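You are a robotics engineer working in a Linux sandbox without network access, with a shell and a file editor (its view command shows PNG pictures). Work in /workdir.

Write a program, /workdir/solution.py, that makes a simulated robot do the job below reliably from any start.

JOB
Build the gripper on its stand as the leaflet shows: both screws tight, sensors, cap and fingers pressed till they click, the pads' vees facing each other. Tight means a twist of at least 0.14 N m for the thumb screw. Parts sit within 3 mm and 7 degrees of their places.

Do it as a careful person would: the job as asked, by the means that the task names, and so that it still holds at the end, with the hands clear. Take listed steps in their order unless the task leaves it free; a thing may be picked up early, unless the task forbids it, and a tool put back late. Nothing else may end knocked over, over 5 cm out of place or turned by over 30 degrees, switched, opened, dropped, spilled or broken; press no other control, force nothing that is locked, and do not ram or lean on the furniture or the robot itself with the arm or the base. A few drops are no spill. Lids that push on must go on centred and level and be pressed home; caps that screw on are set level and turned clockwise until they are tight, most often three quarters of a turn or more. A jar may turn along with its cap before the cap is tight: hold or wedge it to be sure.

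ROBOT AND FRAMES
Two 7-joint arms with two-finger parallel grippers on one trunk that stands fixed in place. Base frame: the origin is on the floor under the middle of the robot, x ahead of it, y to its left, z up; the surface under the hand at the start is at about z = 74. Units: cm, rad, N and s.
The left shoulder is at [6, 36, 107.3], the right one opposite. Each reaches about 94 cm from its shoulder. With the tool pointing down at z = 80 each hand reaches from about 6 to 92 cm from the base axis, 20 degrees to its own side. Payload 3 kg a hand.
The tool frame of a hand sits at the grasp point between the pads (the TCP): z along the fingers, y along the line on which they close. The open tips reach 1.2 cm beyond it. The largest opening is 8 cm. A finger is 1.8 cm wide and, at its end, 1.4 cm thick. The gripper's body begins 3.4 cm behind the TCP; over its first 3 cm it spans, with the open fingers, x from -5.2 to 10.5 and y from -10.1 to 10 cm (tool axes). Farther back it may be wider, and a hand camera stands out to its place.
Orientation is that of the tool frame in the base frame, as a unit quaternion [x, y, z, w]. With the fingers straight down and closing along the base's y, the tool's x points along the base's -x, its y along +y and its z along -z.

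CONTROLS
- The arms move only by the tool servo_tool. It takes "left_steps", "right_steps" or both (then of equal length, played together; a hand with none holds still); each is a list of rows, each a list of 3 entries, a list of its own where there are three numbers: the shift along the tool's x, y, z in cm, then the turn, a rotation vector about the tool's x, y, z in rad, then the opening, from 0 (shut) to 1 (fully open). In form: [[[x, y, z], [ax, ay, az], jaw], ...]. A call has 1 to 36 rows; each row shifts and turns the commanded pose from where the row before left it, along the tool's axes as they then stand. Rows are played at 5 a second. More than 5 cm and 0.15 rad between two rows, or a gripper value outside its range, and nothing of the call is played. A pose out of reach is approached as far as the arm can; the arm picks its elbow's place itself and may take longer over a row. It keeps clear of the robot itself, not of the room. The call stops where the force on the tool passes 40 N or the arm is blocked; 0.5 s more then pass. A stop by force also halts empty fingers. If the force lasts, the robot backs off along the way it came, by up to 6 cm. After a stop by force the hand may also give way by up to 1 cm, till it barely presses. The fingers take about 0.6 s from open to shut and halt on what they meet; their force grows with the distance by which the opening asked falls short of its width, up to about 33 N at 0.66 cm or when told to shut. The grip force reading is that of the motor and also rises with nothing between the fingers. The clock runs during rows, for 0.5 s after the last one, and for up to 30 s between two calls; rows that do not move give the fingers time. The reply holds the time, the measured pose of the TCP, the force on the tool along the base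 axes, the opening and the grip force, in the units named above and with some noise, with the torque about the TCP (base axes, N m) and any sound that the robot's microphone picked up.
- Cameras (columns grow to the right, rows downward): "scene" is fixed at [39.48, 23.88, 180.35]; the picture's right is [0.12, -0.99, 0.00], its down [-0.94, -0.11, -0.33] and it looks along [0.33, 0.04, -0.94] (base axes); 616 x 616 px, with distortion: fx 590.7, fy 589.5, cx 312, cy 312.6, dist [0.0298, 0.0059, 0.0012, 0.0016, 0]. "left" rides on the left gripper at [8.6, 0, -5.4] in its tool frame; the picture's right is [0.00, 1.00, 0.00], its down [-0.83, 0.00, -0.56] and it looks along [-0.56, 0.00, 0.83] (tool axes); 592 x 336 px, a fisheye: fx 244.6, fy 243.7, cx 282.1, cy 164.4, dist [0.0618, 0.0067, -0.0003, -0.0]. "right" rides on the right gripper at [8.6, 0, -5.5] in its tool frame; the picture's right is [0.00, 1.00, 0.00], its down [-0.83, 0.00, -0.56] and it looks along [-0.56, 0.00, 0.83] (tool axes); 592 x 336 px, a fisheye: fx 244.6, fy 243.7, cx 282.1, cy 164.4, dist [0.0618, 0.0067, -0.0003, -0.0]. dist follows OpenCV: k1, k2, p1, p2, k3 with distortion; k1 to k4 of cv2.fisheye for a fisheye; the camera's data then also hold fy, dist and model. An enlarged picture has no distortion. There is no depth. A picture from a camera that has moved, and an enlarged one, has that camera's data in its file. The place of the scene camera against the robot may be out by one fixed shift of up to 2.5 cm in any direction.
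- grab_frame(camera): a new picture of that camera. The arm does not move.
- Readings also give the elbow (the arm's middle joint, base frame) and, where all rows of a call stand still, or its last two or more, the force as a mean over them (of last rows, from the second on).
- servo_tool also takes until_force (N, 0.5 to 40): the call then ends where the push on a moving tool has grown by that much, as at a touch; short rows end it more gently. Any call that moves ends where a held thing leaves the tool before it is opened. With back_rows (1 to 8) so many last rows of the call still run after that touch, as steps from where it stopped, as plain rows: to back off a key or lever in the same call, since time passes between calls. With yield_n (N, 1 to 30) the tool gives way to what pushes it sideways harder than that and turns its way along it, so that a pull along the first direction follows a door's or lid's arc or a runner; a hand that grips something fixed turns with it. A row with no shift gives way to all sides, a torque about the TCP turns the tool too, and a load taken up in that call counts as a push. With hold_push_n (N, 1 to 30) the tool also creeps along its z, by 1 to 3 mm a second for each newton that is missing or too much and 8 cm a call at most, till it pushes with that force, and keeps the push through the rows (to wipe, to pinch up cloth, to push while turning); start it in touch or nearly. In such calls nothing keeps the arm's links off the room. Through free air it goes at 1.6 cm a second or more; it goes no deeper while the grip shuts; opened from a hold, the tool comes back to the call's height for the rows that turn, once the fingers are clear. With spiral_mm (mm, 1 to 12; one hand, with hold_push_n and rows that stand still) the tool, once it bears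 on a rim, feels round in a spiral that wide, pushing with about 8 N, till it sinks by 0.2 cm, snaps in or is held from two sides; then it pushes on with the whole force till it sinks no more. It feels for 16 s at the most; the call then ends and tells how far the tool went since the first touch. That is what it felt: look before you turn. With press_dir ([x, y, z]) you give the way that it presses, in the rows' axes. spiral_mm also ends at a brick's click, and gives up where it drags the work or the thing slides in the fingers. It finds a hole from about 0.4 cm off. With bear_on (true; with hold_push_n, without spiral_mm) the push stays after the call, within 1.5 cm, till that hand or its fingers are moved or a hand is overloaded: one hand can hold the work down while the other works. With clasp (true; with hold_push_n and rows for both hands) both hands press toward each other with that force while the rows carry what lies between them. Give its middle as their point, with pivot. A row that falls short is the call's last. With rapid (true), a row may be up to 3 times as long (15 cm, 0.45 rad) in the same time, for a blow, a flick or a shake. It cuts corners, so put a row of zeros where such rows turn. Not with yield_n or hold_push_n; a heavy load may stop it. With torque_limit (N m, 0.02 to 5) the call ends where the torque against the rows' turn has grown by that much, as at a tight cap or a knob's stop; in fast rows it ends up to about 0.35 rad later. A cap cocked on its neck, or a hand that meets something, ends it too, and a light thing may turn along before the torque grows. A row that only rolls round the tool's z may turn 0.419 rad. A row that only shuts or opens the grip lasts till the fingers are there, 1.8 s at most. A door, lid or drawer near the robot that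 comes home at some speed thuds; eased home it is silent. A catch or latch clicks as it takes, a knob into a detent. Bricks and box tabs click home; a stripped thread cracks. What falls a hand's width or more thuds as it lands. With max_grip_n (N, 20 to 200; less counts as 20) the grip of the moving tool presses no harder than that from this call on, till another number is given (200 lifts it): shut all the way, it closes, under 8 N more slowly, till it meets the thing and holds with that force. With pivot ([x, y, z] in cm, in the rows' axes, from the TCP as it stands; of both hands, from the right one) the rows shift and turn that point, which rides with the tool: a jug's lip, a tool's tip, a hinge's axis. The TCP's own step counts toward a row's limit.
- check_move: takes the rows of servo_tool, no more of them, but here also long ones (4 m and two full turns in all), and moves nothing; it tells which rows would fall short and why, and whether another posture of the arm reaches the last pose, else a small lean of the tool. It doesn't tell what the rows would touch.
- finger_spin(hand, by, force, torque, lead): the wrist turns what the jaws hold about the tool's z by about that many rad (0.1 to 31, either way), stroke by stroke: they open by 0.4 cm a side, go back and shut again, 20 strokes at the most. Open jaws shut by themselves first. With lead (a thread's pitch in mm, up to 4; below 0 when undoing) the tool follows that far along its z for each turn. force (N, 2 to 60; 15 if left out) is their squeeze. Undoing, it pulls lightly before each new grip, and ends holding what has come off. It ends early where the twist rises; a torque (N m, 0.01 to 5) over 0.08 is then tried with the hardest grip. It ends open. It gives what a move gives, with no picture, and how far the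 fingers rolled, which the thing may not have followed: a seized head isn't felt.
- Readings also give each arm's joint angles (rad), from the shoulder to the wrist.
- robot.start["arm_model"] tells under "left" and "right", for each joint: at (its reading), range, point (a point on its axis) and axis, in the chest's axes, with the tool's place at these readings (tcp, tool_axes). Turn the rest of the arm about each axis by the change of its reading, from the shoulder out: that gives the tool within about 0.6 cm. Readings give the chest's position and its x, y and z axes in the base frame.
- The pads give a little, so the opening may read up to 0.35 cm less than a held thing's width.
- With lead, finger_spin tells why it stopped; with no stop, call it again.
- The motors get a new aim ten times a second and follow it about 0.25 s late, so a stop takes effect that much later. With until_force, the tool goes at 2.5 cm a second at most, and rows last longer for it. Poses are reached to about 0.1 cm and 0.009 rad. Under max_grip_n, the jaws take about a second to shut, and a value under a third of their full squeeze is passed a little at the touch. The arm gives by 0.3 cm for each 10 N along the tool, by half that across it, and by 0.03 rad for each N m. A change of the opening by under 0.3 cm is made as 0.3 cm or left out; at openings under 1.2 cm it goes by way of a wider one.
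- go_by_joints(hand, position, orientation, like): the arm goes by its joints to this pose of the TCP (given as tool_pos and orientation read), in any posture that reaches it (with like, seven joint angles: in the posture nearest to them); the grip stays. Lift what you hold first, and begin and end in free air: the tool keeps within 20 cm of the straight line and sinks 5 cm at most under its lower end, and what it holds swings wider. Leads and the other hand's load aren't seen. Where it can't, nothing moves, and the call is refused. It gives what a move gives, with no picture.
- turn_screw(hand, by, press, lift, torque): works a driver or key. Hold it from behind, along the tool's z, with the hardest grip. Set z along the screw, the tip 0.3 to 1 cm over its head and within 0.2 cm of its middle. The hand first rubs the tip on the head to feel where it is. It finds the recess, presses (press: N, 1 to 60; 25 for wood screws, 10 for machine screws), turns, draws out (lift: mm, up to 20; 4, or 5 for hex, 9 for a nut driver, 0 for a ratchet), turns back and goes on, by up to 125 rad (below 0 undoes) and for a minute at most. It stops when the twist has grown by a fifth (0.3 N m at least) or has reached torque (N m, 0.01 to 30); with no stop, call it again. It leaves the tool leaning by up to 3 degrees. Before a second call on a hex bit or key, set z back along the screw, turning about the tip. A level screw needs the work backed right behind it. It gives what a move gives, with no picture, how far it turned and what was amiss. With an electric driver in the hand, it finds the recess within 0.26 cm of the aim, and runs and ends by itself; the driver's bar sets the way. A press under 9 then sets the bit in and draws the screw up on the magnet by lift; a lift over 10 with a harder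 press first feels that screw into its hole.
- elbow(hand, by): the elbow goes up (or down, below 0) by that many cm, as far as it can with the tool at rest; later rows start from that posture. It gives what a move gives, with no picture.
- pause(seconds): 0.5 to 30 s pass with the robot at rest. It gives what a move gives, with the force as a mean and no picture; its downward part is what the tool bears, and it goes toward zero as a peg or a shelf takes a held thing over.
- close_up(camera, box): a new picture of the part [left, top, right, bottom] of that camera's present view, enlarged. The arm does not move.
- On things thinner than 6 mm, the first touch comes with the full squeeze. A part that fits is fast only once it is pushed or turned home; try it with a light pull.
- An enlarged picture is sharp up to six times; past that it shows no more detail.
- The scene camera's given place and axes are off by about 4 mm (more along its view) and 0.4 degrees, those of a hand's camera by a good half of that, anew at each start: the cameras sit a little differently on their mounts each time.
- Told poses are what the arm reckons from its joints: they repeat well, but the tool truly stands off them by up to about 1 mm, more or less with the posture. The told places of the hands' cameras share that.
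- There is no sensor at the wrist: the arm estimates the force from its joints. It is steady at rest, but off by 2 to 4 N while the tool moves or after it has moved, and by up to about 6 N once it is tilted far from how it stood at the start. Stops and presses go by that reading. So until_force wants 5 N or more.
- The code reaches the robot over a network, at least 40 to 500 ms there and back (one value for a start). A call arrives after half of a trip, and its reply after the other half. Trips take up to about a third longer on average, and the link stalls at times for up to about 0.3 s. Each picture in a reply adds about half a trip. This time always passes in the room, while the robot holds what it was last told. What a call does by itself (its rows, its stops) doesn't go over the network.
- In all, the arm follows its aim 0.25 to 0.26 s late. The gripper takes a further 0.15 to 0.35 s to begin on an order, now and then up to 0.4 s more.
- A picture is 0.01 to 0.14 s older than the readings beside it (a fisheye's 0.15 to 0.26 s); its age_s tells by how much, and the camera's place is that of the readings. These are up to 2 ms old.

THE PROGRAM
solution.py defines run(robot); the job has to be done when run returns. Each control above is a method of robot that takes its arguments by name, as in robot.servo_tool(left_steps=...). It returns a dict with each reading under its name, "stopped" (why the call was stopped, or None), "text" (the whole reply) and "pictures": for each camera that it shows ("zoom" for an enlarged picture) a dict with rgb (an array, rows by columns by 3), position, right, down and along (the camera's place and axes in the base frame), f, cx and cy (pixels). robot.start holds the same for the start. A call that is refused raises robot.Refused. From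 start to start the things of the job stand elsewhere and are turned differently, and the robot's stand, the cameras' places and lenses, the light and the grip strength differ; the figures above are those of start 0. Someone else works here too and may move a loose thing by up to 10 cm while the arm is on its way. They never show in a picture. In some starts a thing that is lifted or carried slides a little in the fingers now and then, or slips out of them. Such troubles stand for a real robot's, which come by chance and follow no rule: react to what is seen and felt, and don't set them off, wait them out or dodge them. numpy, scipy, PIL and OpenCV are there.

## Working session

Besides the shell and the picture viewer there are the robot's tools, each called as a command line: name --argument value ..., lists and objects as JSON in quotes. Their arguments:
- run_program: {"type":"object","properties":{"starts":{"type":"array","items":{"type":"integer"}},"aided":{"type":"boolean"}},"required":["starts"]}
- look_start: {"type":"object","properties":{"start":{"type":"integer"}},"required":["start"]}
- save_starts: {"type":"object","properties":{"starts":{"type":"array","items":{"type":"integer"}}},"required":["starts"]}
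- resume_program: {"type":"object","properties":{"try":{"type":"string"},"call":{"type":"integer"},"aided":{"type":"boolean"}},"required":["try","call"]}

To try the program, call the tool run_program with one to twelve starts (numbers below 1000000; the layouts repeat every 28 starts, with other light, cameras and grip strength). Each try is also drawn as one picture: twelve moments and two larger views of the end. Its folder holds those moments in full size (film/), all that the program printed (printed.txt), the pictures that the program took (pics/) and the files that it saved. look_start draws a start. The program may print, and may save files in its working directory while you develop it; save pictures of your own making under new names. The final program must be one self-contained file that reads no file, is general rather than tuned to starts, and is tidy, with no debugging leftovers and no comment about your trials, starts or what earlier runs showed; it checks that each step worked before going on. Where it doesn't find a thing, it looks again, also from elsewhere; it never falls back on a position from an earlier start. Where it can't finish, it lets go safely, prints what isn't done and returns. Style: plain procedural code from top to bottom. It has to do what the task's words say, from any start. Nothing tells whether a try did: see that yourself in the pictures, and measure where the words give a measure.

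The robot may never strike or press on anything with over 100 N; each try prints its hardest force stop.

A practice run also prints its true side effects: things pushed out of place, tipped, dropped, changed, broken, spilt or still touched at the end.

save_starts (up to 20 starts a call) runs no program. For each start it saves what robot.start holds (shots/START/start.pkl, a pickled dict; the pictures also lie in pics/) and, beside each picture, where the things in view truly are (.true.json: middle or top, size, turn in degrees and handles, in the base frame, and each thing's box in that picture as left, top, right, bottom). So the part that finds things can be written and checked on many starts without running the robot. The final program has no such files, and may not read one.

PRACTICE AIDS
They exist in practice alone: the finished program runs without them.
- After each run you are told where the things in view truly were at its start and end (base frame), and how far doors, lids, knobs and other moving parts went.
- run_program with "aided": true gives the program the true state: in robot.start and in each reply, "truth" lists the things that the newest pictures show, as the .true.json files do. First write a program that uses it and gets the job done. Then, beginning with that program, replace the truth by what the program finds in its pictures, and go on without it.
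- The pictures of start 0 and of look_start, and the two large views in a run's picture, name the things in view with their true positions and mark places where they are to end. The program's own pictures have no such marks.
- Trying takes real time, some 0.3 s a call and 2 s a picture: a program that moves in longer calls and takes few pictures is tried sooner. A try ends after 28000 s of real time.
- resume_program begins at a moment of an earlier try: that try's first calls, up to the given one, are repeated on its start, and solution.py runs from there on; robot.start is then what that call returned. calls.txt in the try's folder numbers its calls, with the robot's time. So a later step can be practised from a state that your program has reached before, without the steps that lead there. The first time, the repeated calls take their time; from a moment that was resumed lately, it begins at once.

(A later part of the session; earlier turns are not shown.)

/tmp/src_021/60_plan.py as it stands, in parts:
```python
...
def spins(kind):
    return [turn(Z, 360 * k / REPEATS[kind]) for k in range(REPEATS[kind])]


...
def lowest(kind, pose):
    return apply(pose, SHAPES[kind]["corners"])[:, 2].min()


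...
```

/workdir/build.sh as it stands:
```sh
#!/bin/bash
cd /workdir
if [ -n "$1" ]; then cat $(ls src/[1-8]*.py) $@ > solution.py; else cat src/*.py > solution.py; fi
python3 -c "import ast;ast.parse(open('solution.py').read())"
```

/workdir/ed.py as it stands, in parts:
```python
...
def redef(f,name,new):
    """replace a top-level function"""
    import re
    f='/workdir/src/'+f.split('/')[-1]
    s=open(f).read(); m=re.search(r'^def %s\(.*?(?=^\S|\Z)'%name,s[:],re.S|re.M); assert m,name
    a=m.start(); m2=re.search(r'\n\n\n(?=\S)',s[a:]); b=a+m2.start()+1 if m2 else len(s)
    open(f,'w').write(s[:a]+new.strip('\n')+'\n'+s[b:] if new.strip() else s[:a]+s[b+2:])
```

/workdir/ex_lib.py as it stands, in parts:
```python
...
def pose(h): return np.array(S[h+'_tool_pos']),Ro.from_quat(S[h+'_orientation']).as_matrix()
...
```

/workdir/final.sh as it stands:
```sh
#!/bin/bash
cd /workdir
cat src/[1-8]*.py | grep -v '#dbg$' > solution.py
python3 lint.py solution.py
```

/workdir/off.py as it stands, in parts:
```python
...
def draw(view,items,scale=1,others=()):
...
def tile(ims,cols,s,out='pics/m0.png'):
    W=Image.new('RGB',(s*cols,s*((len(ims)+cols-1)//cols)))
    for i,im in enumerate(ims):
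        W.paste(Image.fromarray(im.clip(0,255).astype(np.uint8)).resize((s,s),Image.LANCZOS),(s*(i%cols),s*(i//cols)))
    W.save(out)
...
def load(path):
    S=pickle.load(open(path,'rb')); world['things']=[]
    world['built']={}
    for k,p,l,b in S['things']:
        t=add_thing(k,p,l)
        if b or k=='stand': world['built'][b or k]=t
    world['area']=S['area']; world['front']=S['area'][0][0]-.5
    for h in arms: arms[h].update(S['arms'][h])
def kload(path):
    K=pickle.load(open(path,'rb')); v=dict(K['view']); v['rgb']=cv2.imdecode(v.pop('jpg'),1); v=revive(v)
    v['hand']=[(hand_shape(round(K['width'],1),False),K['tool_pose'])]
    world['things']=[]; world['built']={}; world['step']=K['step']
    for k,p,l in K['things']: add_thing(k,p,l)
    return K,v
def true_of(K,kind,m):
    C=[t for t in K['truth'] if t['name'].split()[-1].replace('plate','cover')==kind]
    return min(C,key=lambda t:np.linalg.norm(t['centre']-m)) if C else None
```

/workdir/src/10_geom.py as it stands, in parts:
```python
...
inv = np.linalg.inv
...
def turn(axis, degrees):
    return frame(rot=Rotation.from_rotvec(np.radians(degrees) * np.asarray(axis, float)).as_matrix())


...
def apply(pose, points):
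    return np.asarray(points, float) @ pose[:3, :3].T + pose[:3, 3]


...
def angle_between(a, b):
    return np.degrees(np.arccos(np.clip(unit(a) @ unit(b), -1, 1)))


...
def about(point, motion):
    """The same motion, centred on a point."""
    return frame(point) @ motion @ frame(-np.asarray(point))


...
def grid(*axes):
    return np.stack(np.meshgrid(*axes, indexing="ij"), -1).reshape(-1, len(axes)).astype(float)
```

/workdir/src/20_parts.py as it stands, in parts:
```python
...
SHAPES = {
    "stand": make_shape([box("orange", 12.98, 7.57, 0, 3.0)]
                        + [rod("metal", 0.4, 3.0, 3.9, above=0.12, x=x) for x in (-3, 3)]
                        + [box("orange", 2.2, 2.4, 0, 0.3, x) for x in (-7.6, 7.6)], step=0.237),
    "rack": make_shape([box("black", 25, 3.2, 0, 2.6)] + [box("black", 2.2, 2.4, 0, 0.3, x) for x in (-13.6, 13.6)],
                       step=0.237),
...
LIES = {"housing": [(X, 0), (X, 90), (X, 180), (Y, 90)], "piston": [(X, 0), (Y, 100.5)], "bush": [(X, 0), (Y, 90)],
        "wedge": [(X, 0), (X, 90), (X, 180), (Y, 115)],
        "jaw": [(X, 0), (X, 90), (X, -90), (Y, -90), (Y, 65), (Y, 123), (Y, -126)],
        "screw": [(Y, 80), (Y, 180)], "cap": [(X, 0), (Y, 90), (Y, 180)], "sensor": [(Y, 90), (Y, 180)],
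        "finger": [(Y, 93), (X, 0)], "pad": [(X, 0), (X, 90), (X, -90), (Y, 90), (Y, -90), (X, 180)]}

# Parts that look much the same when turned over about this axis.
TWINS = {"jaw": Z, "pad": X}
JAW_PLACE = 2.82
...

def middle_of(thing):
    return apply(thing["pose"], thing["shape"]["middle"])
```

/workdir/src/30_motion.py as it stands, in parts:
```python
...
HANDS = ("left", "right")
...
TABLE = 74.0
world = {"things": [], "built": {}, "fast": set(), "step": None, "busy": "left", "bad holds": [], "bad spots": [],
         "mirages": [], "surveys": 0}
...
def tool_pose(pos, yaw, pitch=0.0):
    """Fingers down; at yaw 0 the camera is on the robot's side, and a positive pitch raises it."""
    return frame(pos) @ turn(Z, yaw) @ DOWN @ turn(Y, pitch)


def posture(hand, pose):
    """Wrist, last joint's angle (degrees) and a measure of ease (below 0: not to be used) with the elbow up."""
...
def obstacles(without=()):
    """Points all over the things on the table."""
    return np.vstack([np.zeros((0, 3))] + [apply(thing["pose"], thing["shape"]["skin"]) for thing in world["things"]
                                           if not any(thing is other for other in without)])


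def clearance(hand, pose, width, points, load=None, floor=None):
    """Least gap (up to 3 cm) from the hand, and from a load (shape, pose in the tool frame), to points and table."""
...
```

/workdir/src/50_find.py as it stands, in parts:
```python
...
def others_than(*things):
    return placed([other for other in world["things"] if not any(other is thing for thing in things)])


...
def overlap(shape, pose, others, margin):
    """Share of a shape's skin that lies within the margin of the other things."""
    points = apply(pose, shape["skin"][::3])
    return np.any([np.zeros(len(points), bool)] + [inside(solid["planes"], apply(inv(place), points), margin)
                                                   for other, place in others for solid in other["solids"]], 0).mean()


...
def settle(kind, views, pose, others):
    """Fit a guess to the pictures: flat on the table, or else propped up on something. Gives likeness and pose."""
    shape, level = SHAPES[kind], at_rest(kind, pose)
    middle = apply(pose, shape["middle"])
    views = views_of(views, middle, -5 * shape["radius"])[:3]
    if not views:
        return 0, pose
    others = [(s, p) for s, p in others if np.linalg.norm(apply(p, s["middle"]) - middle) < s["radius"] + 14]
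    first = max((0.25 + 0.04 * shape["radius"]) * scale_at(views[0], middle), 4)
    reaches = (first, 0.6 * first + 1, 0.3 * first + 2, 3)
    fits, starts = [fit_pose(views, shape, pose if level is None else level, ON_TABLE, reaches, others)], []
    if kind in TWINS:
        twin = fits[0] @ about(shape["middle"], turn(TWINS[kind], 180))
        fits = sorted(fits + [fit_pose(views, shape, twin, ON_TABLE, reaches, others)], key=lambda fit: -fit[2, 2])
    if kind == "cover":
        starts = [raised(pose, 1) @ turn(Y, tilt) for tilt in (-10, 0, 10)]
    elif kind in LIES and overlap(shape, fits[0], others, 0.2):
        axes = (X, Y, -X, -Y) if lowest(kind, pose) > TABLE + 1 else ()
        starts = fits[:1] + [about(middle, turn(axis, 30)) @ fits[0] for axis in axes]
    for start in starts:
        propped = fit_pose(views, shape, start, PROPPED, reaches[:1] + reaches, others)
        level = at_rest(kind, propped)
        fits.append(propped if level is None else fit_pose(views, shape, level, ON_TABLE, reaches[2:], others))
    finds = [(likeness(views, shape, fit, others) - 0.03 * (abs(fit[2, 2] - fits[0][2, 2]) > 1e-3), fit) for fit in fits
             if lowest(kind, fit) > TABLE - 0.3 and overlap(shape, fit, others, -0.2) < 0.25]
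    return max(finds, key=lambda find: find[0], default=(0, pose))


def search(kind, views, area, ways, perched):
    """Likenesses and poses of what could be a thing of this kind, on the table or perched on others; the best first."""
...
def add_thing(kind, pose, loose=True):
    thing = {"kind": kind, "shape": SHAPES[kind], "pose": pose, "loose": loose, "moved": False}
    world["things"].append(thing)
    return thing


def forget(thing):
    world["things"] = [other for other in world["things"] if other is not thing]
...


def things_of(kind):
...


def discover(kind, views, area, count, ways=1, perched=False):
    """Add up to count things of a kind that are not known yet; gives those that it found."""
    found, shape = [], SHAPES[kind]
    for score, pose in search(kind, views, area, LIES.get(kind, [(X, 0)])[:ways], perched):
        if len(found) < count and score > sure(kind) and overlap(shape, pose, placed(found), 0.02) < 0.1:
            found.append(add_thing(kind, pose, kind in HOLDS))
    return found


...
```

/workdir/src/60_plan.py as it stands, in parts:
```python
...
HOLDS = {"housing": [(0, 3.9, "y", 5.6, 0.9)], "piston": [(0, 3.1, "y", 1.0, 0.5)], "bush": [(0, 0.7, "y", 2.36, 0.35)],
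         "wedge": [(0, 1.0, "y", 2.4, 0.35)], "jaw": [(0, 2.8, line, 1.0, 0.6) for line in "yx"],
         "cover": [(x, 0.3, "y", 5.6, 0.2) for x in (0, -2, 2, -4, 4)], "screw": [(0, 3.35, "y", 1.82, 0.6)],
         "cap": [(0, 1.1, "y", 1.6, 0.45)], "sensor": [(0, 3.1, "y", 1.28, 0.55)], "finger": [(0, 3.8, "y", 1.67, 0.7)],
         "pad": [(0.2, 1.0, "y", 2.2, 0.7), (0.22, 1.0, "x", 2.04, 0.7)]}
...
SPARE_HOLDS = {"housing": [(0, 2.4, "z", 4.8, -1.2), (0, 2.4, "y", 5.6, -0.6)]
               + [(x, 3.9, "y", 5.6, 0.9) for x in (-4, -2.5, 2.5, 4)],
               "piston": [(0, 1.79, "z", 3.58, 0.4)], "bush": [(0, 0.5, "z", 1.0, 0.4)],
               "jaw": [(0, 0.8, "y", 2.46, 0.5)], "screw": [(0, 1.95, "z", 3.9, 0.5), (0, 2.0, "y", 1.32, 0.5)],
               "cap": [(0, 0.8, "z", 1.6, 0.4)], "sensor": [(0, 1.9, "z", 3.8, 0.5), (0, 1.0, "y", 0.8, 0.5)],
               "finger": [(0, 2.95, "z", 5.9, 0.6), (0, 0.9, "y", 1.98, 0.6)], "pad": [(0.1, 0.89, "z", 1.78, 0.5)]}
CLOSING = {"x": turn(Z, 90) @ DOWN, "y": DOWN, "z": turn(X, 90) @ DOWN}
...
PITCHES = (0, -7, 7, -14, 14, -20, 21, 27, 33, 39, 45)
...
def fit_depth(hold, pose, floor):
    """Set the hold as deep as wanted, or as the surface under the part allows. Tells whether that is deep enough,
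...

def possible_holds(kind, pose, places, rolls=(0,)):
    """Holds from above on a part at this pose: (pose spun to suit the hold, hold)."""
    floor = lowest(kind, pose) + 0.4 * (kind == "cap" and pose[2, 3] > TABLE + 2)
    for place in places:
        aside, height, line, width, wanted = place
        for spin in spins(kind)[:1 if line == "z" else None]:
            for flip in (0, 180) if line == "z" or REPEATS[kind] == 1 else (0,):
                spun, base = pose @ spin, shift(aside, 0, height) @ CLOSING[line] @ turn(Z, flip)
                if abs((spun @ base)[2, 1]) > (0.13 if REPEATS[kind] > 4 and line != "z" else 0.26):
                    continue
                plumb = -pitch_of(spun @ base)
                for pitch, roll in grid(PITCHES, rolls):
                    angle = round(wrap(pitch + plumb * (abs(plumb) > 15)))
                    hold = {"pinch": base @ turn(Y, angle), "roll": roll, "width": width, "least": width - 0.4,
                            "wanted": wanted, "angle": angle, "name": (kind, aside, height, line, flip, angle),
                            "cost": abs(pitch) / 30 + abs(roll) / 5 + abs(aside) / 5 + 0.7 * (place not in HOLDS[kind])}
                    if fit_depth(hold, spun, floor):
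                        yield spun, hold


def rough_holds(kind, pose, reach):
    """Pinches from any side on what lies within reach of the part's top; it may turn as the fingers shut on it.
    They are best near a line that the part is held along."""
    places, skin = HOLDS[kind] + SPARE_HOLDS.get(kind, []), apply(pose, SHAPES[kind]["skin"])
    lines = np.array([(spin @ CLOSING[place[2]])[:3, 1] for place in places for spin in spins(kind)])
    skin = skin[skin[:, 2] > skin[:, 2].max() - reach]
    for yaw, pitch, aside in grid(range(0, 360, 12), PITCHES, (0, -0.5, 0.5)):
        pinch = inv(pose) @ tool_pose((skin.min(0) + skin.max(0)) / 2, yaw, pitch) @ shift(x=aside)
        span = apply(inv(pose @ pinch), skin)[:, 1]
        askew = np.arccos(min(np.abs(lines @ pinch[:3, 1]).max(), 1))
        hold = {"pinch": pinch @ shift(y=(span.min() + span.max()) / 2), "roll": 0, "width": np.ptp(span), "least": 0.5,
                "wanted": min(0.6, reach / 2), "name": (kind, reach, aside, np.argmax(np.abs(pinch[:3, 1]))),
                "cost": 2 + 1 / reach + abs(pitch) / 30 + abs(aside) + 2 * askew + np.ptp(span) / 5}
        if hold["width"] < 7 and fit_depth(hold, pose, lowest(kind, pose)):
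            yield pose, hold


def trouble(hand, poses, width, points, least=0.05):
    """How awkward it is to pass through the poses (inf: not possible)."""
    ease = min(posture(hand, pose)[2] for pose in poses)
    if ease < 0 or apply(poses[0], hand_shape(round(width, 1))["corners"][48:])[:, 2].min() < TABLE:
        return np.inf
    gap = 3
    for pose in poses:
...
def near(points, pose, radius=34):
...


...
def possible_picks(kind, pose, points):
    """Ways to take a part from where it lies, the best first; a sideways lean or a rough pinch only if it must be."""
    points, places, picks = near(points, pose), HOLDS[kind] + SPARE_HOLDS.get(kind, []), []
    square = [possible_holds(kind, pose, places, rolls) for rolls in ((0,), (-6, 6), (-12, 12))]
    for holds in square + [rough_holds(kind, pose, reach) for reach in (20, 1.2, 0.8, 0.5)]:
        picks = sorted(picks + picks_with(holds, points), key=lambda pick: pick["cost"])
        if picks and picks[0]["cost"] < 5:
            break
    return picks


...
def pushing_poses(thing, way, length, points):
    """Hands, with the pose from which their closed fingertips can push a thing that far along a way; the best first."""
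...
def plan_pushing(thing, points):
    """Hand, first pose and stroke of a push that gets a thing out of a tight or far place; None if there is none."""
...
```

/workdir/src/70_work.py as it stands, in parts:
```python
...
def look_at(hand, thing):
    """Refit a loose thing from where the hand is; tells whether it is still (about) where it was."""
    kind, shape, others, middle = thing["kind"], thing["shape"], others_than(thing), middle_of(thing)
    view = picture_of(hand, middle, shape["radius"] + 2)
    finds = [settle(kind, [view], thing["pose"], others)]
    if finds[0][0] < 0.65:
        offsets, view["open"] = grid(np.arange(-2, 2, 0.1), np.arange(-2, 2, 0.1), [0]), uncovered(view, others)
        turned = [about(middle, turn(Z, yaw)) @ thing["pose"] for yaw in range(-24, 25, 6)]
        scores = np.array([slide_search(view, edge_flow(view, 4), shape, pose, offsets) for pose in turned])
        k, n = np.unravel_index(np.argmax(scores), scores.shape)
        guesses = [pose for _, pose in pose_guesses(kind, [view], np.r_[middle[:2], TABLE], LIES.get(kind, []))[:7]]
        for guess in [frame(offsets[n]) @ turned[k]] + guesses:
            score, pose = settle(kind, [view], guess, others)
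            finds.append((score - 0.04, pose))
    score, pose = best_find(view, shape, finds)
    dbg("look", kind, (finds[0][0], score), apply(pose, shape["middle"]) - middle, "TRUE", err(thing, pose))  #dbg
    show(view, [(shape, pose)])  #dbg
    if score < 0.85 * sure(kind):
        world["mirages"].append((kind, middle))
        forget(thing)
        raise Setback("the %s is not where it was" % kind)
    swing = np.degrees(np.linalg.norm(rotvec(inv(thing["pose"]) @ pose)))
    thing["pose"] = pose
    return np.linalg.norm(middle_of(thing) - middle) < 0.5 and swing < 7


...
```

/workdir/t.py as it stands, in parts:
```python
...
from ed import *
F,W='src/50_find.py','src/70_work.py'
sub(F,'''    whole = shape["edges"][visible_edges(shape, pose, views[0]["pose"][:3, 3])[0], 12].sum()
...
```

View /workdir/pics/m0.png

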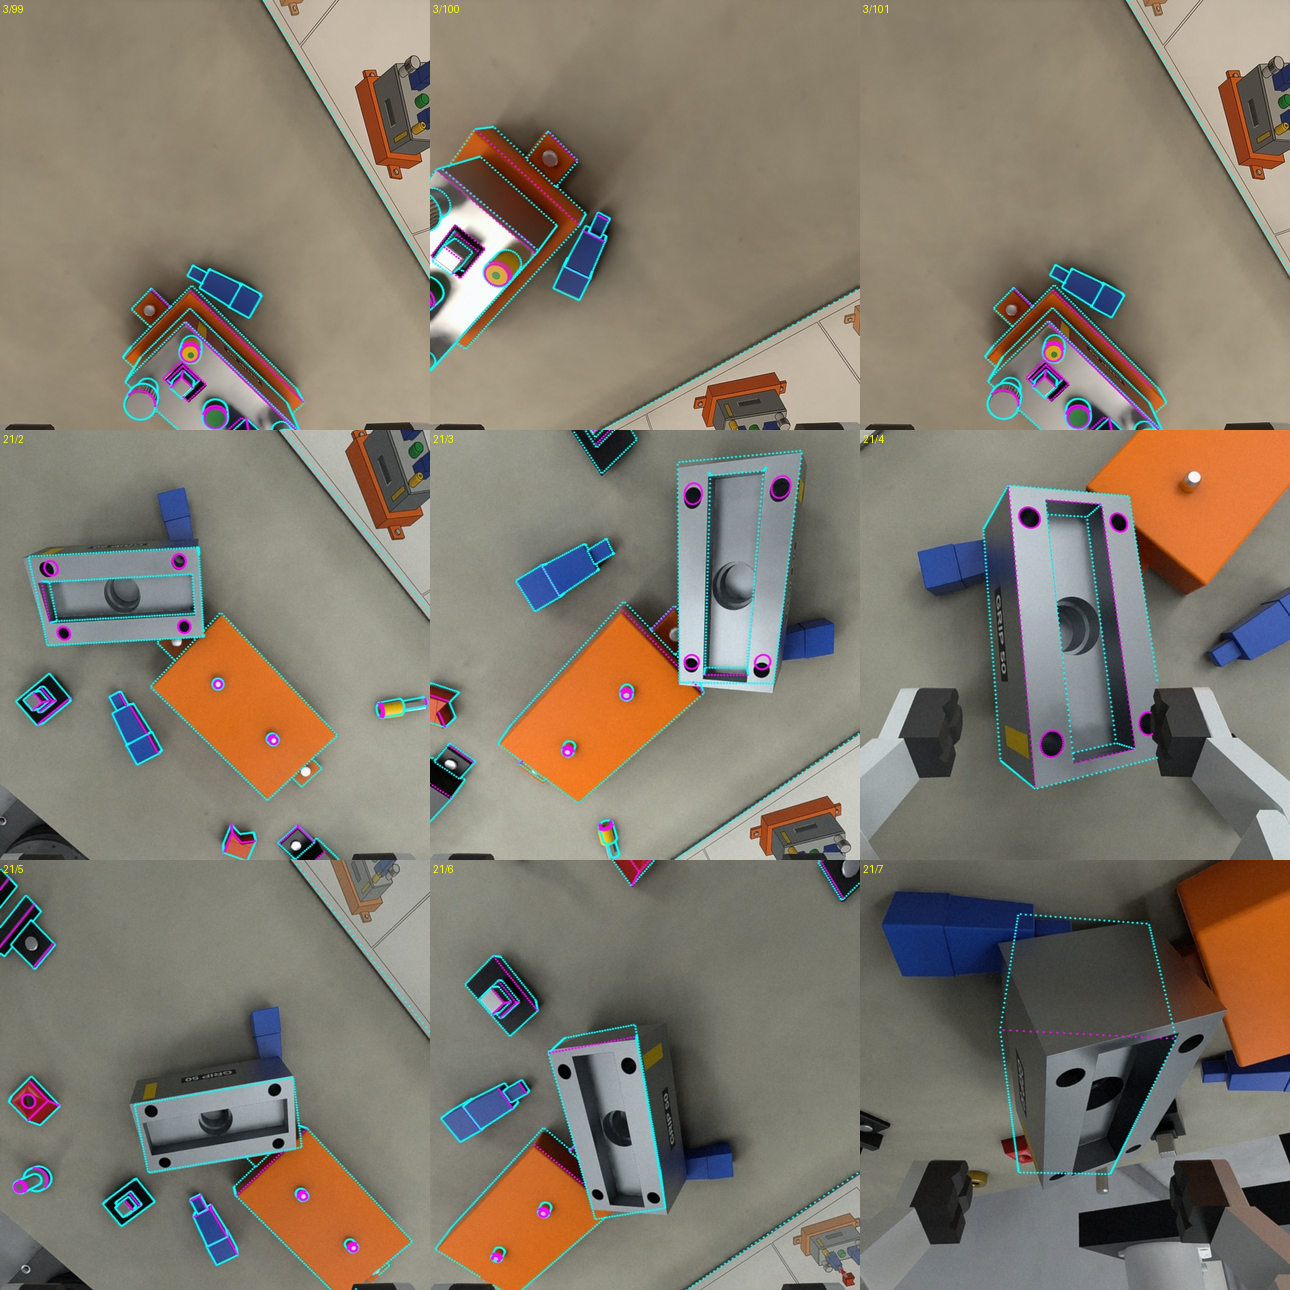

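```bash
cd /workdir; cat > /tmp/c.py <<'EOF'
exec(open('off.py').read())
f=sorted(glob.glob('runs/034_start3/k_round_623*'))[0]; K,v=kload(f)
S=pickle.load(open(sorted(glob.glob('runs/034_start3/state_*'))[0],'rb')); world['area']=S['area']; world['front']=S['area'][0][0]-.5
b=[t for t in things_of('finger') if t['loose']][0]; print(middle_of(b),b['pose'][:3,2], things_of('stand')[0]['pose'][:3,3])
for t in world['things']: print(t['kind'],middle_of(t),t['loose'],end='; ')
pts=obstacles([b])
t=time.time(); P=possible_picks('finger',b['pose'],pts); print(time.time()-t,len(P))
t=time.time(); print(plan_pushing(b,pts),time.time()-t)
for br in (90,105,75,270,60,45,0):
  way=turn(Z,br)[:3,0]
  for L in (2,5,9): print(br,L,[(round(c,1),h) for c,h,p in pushing_poses(b,way,L,near(pts,b['pose'],45))][:3])
for yaw in (0,180,90,270):
  for pitch in (0,-7,7,-14,14,21,-20,33):
    p=tool_pose(middle_of(b)+[0,-4,.5],yaw,pitch); print(yaw,pitch,[round(posture(h,p)[2],2) for h in HANDS],round(clearance('left',p,0,pts,floor=TABLE-1),2))
EOF
python3 /tmp/c.py
```

```text
[77.69 14.58 74.93] [-0.28  0.96 -0.05] [72.13 10.02 73.87]
stand [72.13 10.02 75.82] False; leaflet [103.5    9.37  87.31] False; rack [ 66.68 -16.07  75.28] False; wedge [72.09 10.03 80.92] False; pad [ 57.12 -29.15  74.84] True; pad [63.51  1.44 74.89] True; sensor [74.21 14.17 82.05] False; sensor [70.04  5.8  82.05] False; screw [74.14  5.76 82.94] False; housing [72.11 10.02 79.27] False; rest [70.61 43.51 74.55] False; piston [72.12 10.09 79.66] False; bush [72.15 10.04 79.77] False; jaw [72.18  7.16 81.93] False; jaw [72.15 13.01 81.91] False; cover [72.1  10.01 81.92] False; screw [70.1  14.23 82.9 ] False; cap [72.09  9.96 82.57] False; finger [72.15  7.15 85.28] False; finger [77.69 14.58 74.93] True; 15.645273447036743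 0
None 20.370269060134888
90 2 []
90 5 []
90 9 []
105 2 []
105 5 []
105 9 []
75 2 []
75 5 []
75 9 []
270 2 [(np.float64(2.5), 'left'), (np.float64(2.9), 'left')]
270 5 []
270 9 []
60 2 []
60 5 []
60 9 []
45 2 []
45 5 []
45 9 []
0 2 []
0 5 []
0 9 []
0 0 [np.float64(1.78), np.float64(-2.88)] -1.89
0 -7 [np.float64(1.7), np.float64(-1.93)] -2.09
0 7 [np.float64(0.62), np.float64(-3.93)] -1.85
0 -14 [np.float64(0.92), np.float64(-1.07)] -2.51
0 14 [np.float64(-0.62), np.float64(-5.04)] -1.5
0 21 [np.float64(-1.91), np.float64(-6.2)] -1.51
0 -20 [np.float64(0.32), np.float64(-0.44)] -2.57
0 33 [np.float64(-4.17), np.float64(-8.24)] -0.18
180 0 [np.float64(1.78), np.float64(-2.88)] -1.61
180 -7 [np.float64(0.62), np.float64(-3.93)] -1.27
180 7 [np.float64(1.7), np.float64(-1.93)] -1.98
180 -14 [np.float64(-0.62), np.float64(-5.04)] -0.78
180 14 [np.float64(0.92), np.float64(-1.07)] -2.51
180 21 [np.float64(0.23), np.float64(-0.34)] -2.6
180 -20 [np.float64(-1.72), np.float64(-6.03)] -0.3
180 33 [np.float64(-0.39), np.float64(0.53)] -2.69
90 0 [np.float64(0.04), np.float64(-2.88)] -1.95
90 -7 [np.float64(-0.43), np.float64(-2.27)] -2.05
90 7 [np.float64(0.62), np.float64(-3.57)] -2.31
90 -14 [np.float64(-0.78), np.float64(-1.73)] -2.41
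90 14 [np.float64(1.27), np.float64(-4.31)] -2.49
90 21 [np.float64(1.95), np.float64(-5.11)] -2.49
90 -20 [np.float64(-0.98), np.float64(-1.34)] -2.49
90 33 [np.float64(2.25), np.float64(-6.54)] -2.49
270 0 [np.float64(1.78), np.float64(-2.88)] -1.95
270 -7 [np.float64(2.13), np.float64(-3.57)] -2.31
270 7 [np.float64(1.34), np.float64(-2.27)] -2.05
270 -14 [np.float64(2.13), np.float64(-4.31)] -2.49
270 14 [np.float64(0.84), np.float64(-1.73)] -2.41
270 21 [np.float64(0.29), np.float64(-1.28)] -2.48
270 -20 [np.float64(2.08), np.float64(-4.99)] -2.49
270 33 [np.float64(-0.73), np.float64(-0.7)] -2.5
```

```bash
cd /workdir; cp -r src src_034; cat > /tmp/e.py <<'EOF'
import sys; sys.path.insert(0,'/workdir'); from ed import *
redef('60_plan.py','rough_holds','''
def rough_holds(kind, pose, reach):
    """Pinches from any side on what lies within reach of the part's top; it may turn as the fingers shut on it.
    They are best near its middle and near a line that it is held along."""
    places, skin = HOLDS[kind] + SPARE_HOLDS.get(kind, []), apply(pose, SHAPES[kind]["skin"])
    lines = np.array([(spin @ CLOSING[place[2]])[:3, 1] for place in places for spin in spins(kind)])
    skin = skin[skin[:, 2] > skin[:, 2].max() - reach]
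    for yaw, aside in grid(range(0, 360, 12), (0, -0.2, 0.2, -0.42, 0.42)):
        level = tool_pose((0, 0, 0), yaw)
        local = apply(inv(level), skin)
        piece = local[np.abs(local[:, 0] - local[:, 0].min() - (0.5 + aside) * np.ptp(local[:, 0])) < 0.9]
        if not len(piece) or np.ptp(piece[:, 1]) > 7:
            continue
        point, width = apply(level, (piece.min(0) + piece.max(0)) / 2), np.ptp(piece[:, 1])
        askew = np.arccos(min(np.abs(lines @ pose[:3, :3].T @ level[:3, 1]).max(), 1))
        for pitch in PITCHES + (52, 60):
            pinch = inv(pose) @ tool_pose(point, yaw, pitch)
            hold = {"pinch": pinch, "roll": 0, "width": width, "least": 0.5, "wanted": min(0.6, reach / 2),
                    "name": (kind, reach, aside, np.argmax(np.abs(pinch[:3, 1]))),
                    "cost": 2 + 1 / reach + abs(pitch) / 30 + 2 * abs(aside) + 2 * askew + width / 5}
            if fit_depth(hold, pose, lowest(kind, pose)):
                yield pose, hold
''')
sub('60_plan.py','def possible_holds(kind, pose, places, rolls=(0,)):','def possible_holds(kind, pose, places, rolls=(0,), slope=0.26):')
sub('60_plan.py','''    """Holds from above on a part at this pose: (pose spun to suit the hold, hold)."""''','''    """Holds from above on a part at this pose, closing along lines up to that slope: (pose spun to suit, hold)."""''')
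sub('60_plan.py','''line != "z" else 0.26):''','''line != "z" else slope):''')
sub('60_plan.py','''    square = [possible_holds(kind, pose, places, rolls) for rolls in ((0,), (-6, 6), (-12, 12))]
''','''    square = [possible_holds(kind, pose, places, rolls, slope)
              for rolls, slope in (((0,), 0.26), ((-6, 6), 0.26), ((0, -12, 12), 0.6))]
''')
sub('50_find.py','''    elif kind in LIES and overlap(shape, fits[0], others, 0.2):
        axes = (X, Y, -X, -Y) if lowest(kind, pose) > TABLE + 1 else ()
        starts = fits[:1] + [about(middle, turn(axis, 30)) @ fits[0] for axis in axes]
''','''    elif kind == "housing" or kind in LIES and lowest(kind, pose) > TABLE + 1:
        starts = fits[:1] + [about(middle, turn(axis, 25)) @ fits[0] for axis in (X, Y, -X, -Y)]
    elif kind in LIES and overlap(shape, fits[0], others, 0.2):
        starts = fits[:1]
''')
EOF
python3 /tmp/e.py; sed -i '/^for br in/,$d' /tmp/c.py; cat >> /tmp/c.py <<'EOF'
for p in P[:5]: print(p['cost'],p['hand'],p['hold']['name'],p['hold']['width'],(p['pose']@p['hold']['grasp'])[:3,1:].T)
EOF
python3 /tmp/c.py | tail -20
cat > /tmp/d.py <<'EOF'
exec(open('off.py').read())
S=pickle.load(open(sorted(glob.glob('runs/034_start21/state_*'))[0],'rb')); ims=[]
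for c in sorted({f.split('_')[-2] for f in glob.glob('runs/034_start21/k_round*')})[:4]:
    F=sorted(glob.glob('runs/034_start21/k_round_%s*'%c)); V=[kload(x)[1] for x in F]; K=kload(F[0])[0]
    world['area']=S['area']; world['front']=S['area'][0][0]-.5
    for h in things_of('housing'): forget(h)
    m=np.array(K['pose'][:2]); t=time.time(); R=search('housing',V,(m-16,m+16),LIES['housing'],False); T=true_of(K,'housing',np.r_[m,80])
    print(c,'%.0fs'%(time.time()-t),'true',T and (T['centre'],T['tilt']),[(round(float(s),2),apply(p,SHAPES['housing']['middle']).round(1),round(angle_between(p[:3,2],Z))) for s,p in R[:3]],flush=True)
    ims+=[draw(v,[(SHAPES['housing'],p) for s,p in R[:1]],1,others_than()) for v in V]
    b=add_thing('housing',R[0][1]); P=possible_picks('housing',b['pose'],obstacles([b]))
    for p in P[:2]: print('   ',p['cost'],p['hand'],p['hold']['name'],p['hold']['roll'],p['hold']['width'],(p['pose']@p['hold']['grasp'])[:3,1:].T.ravel())
tile(ims,4,330)
EOF
python3 /tmp/d.py
```

```text
[77.69 14.58 74.93] [-0.28  0.96 -0.05] [72.13 10.02 73.87]
stand [72.13 10.02 75.82] False; leaflet [103.5    9.37  87.31] False; rack [ 66.68 -16.07  75.28] False; wedge [72.09 10.03 80.92] False; pad [ 57.12 -29.15  74.84] True; pad [63.51  1.44 74.89] True; sensor [74.21 14.17 82.05] False; sensor [70.04  5.8  82.05] False; screw [74.14  5.76 82.94] False; housing [72.11 10.02 79.27] False; rest [70.61 43.51 74.55] False; piston [72.12 10.09 79.66] False; bush [72.15 10.04 79.77] False; jaw [72.18  7.16 81.93] False; jaw [72.15 13.01 81.91] False; cover [72.1  10.01 81.92] False; screw [70.1  14.23 82.9 ] False; cap [72.09  9.96 82.57] False; finger [72.15  7.15 85.28] False; finger [77.69 14.58 74.93] True; 30.351728677749634 9
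None 22.246323585510254
7.0104860237361475 left ('finger', 20, np.float64(-0.42), np.int64(1)) 1.6501265092959443 [[-0.99  0.1   0.  ]
 [-0.07 -0.7  -0.71]
 [77.29 17.52 75.49]]
7.034096041308664 left ('finger', 0.8, np.float64(0.2), np.int64(2)) 5.829400511064928 [[ 0.74 -0.67 -0.  ]
 [-0.16 -0.18 -0.97]
 [78.4  14.71 76.44]]
7.1324544104977665 left ('finger', 20, np.float64(-0.42), np.int64(1)) 2.140605402635153 [[-0.95  0.31  0.  ]
 [-0.22 -0.67 -0.71]
 [77.58 17.39 75.49]]
7.155952529240836 left ('finger', 1.2, np.float64(0.42), np.int64(2)) 4.726649939625743 [[ 0.74 -0.67 -0.  ]
 [-0.23 -0.25 -0.94]
 [77.83 16.52 75.9 ]]
7.199122225458814 left ('finger', 20, np.float64(-0.42), np.int64(1)) 1.6501265092959443 [[-0.99  0.1   0.  ]
 [-0.08 -0.78 -0.62]
 [77.31 17.65 75.45]]
043 15s true ([71.9, 17.4, 77.3], 23) [(0.75, array([71.5, 17.2, 76.7]), 10), (0.6, array([70.6, 17.9, 76.4]), 178)]
    0.0 left ('housing', 0, 3.9, 'y', 0, 0) 0.0 5.6 [ 0.66  0.73  0.18  0.11  0.14 -0.98 71.29 16.96 78.47]
    0.17382374595086486 left ('housing', 0, 3.9, 'y', 0, 0) 0.0 5.6 [-0.66 -0.73 -0.18  0.11  0.14 -0.98 71.29 16.96 78.47]
070 16s true ([71.5, 17.3, 77.3], 21) [(0.69, array([71. , 16.5, 76.8]), 92), (0.69, array([71. , 16.5, 76.8]), 92), (0.41, array([73.5, 20.9, 76.8]), 91)]
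    0.7 left ('housing', 0, 2.4, 'z', 0, -180) 0.0 4.800000000000009 [ 0.58  0.82 -0.03 -0.01 -0.03 -1.   71.05 16.59 79.24]
    0.9333333333333333 left ('housing', 0, 2.4, 'z', 0, -173) 0.0 4.800000000000008 [ 0.58  0.82 -0.03 -0.11  0.05 -0.99 71.28 16.42 79.22]
092 17s true ([71.5, 17.3, 77.3], 21) [(0.75, array([71. , 16.6, 76.8]), 91), (0.5, array([69.8, 17.4, 76.8]), 91), (0.5, array([69.8, 17.4, 76.8]), 91)]
    0.7 left ('housing', 0, 2.4, 'z', 0, -180) 0.0 4.800000000000009 [ 0.57  0.82 -0.02 -0.01 -0.02 -1.   71.05 16.62 79.24]
    0.9333333333333333 left ('housing', 0, 2.4, 'z', 0, 173) 0.0 4.800000000000008 [ 0.57  0.82 -0.02  0.09 -0.09 -0.99 70.81 16.79 79.23]
100 16s true ([71.5, 17.3, 77.3], 21) [(0.71, array([70.8, 16.4, 77.9]), 81), (0.59, array([71. , 16.4, 76.4]), 1), (0.44, array([74. , 20.8, 77.4]), 95)]
    0.7 left ('housing', 0, 2.4, 'z', 180, -179) 0.0 4.800000000000008 [ 0.57  0.81 -0.15 -0.08 -0.12 -0.99 71.02 16.71 80.23]
    0.9333333333333333 left ('housing', 0, 2.4, 'z', 180, 174) 0.0 4.800000000000011 [ 0.57  0.81 -0.15  0.02 -0.19 -0.98 70.78 16.88 80.22]
```

```bash
cd /workdir; cat > /tmp/e.py <<'EOF'
import sys; sys.path.insert(0,'/workdir'); from ed import *
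sub('50_find.py','''    elif kind == "housing" or kind in LIES and lowest(kind, pose) > TABLE + 1:
        starts = fits[:1] + [about(middle, turn(axis, 25)) @ fits[0] for axis in (X, Y, -X, -Y)]
    elif kind in LIES and overlap(shape, fits[0], others, 0.2):
        starts = fits[:1]
''','''    elif kind in LIES and (level is None or overlap(shape, fits[0], others, 0.2)):
        axes = (X, Y, -X, -Y) if lowest(kind, pose) > TABLE + 1 else ()
        starts = fits[:1] + [about(middle, turn(axis, 25)) @ fits[0] for axis in axes]
''')
sub('20_parts.py','''
# Parts that look much''','''# The big parts may also come to lie on smaller ones.
PROPS = {"housing": [(X, 16), (X, 32), (Y, 12), (Y, 24)], "cover": [(X, 20), (Y, 12), (Y, 24)]}
# Parts that look much''')
sub('20_parts.py','''def middle_of(thing):''','''def all_ways(kind):
    return LIES.get(kind, [(X, 0)]) + PROPS.get(kind, [])


def middle_of(thing):''')
sub('50_find.py','search(kind, views, area, LIES.get(kind, [(X, 0)])[:ways], perched)','search(kind, views, area, all_ways(kind)[:ways], perched)')
sub('70_work.py','np.r_[middle[:2], TABLE], LIES.get(kind, []))[:7]]','np.r_[middle[:2], TABLE], all_ways(kind))[:7]]')
sub('/tmp/d.py',"LIES['housing']","all_ways('housing')")
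EOF
python3 /tmp/e.py; python3 /tmp/d.py
```

```text
043 27s true ([71.9, 17.4, 77.3], 23) [(0.75, array([71.5, 17.2, 76.7]), 10)]
    0.0 left ('housing', 0, 3.9, 'y', 0, 0) 0.0 5.6 [ 0.66  0.73  0.18  0.11  0.14 -0.98 71.29 16.96 78.47]
    0.17382374595086486 left ('housing', 0, 3.9, 'y', 0, 0) 0.0 5.6 [-0.66 -0.73 -0.18  0.11  0.14 -0.98 71.29 16.96 78.47]
070 30s true ([71.5, 17.3, 77.3], 21) [(0.81, array([71.4, 17.2, 77.2]), 20), (0.41, array([73.5, 20.9, 76.8]), 91), (0.35, array([72. , 18.3, 77.1]), 17)]
    0.0 left ('housing', 0, 3.9, 'y', 0, 0) 0.0 5.6 [ 0.54  0.77  0.34  0.21  0.28 -0.94 71.07 16.72 78.92]
    0.0 right ('housing', 0, 3.9, 'y', 0, 0) 0.0 5.6 [ 0.54  0.77  0.34  0.21  0.28 -0.94 71.07 16.72 78.92]
092 36s true ([71.5, 17.3, 77.3], 21) [(0.81, array([71.4, 17.3, 77.2]), 20), (0.81, array([71.4, 17.3, 77.2]), 20), (0.5, array([69.8, 17.4, 76.8]), 91)]
    0.0 left ('housing', 0, 3.9, 'y', 0, 0) 0.0 5.6 [ 0.53  0.77  0.34  0.21  0.27 -0.94 71.03 16.77 78.92]
    0.0 right ('housing', 0, 3.9, 'y', 0, 0) 0.0 5.6 [ 0.53  0.77  0.34  0.21  0.27 -0.94 71.03 16.77 78.92]
100 36s true ([71.5, 17.3, 77.3], 21) [(0.82, array([71.4, 17.2, 77.3]), 20), (0.82, array([71.4, 17.2, 77.3]), 20), (0.82, array([71.4, 17.2, 77.3]), 20)]
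    0.0 left ('housing', 0, 3.9, 'y', 0, 0) 0.0 5.6 [ 0.54  0.77  0.35  0.21  0.28 -0.94 71.03 16.75 78.95]
    0.0 right ('housing', 0, 3.9, 'y', 0, 0) 0.0 5.6 [ 0.54  0.77  0.35  0.21  0.28 -0.94 71.03 16.75 78.95]
```

View /workdir/pics/m0.png

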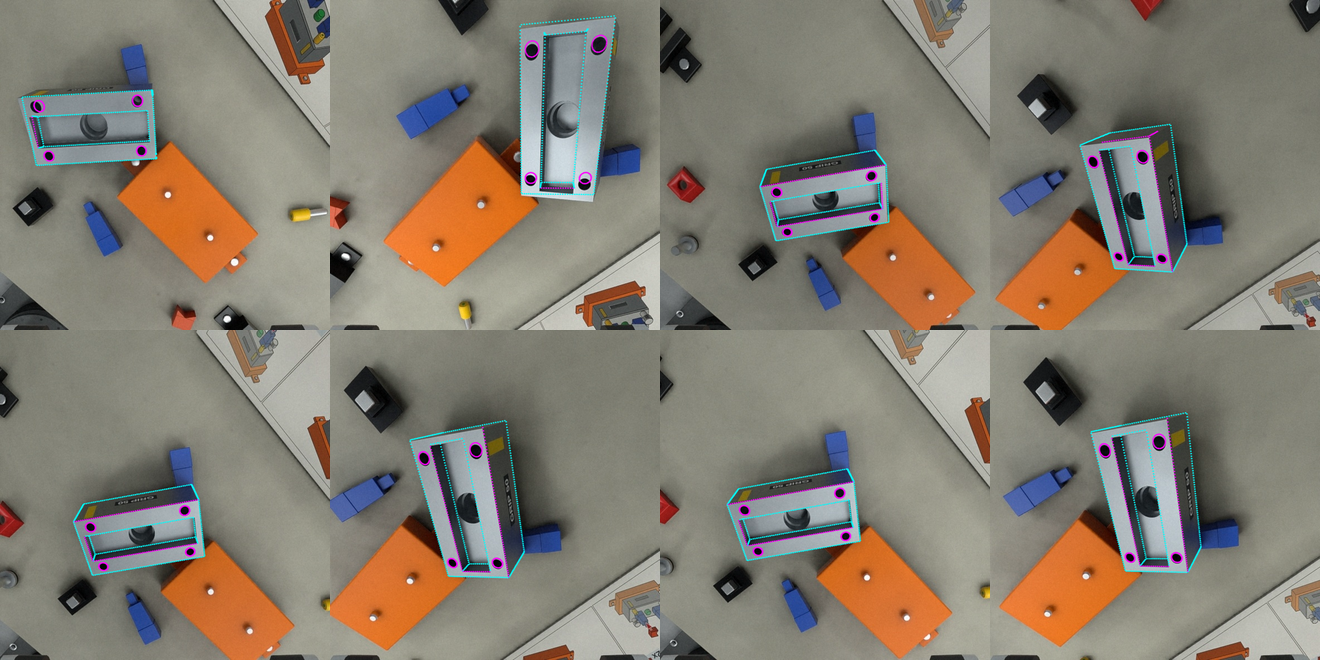

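```bash
cd /workdir; ./final.sh; ./build.sh ex_common.py
```

```text
unused top-level: ['run']
1961 lines; over 120: [(1312, 121)]
```

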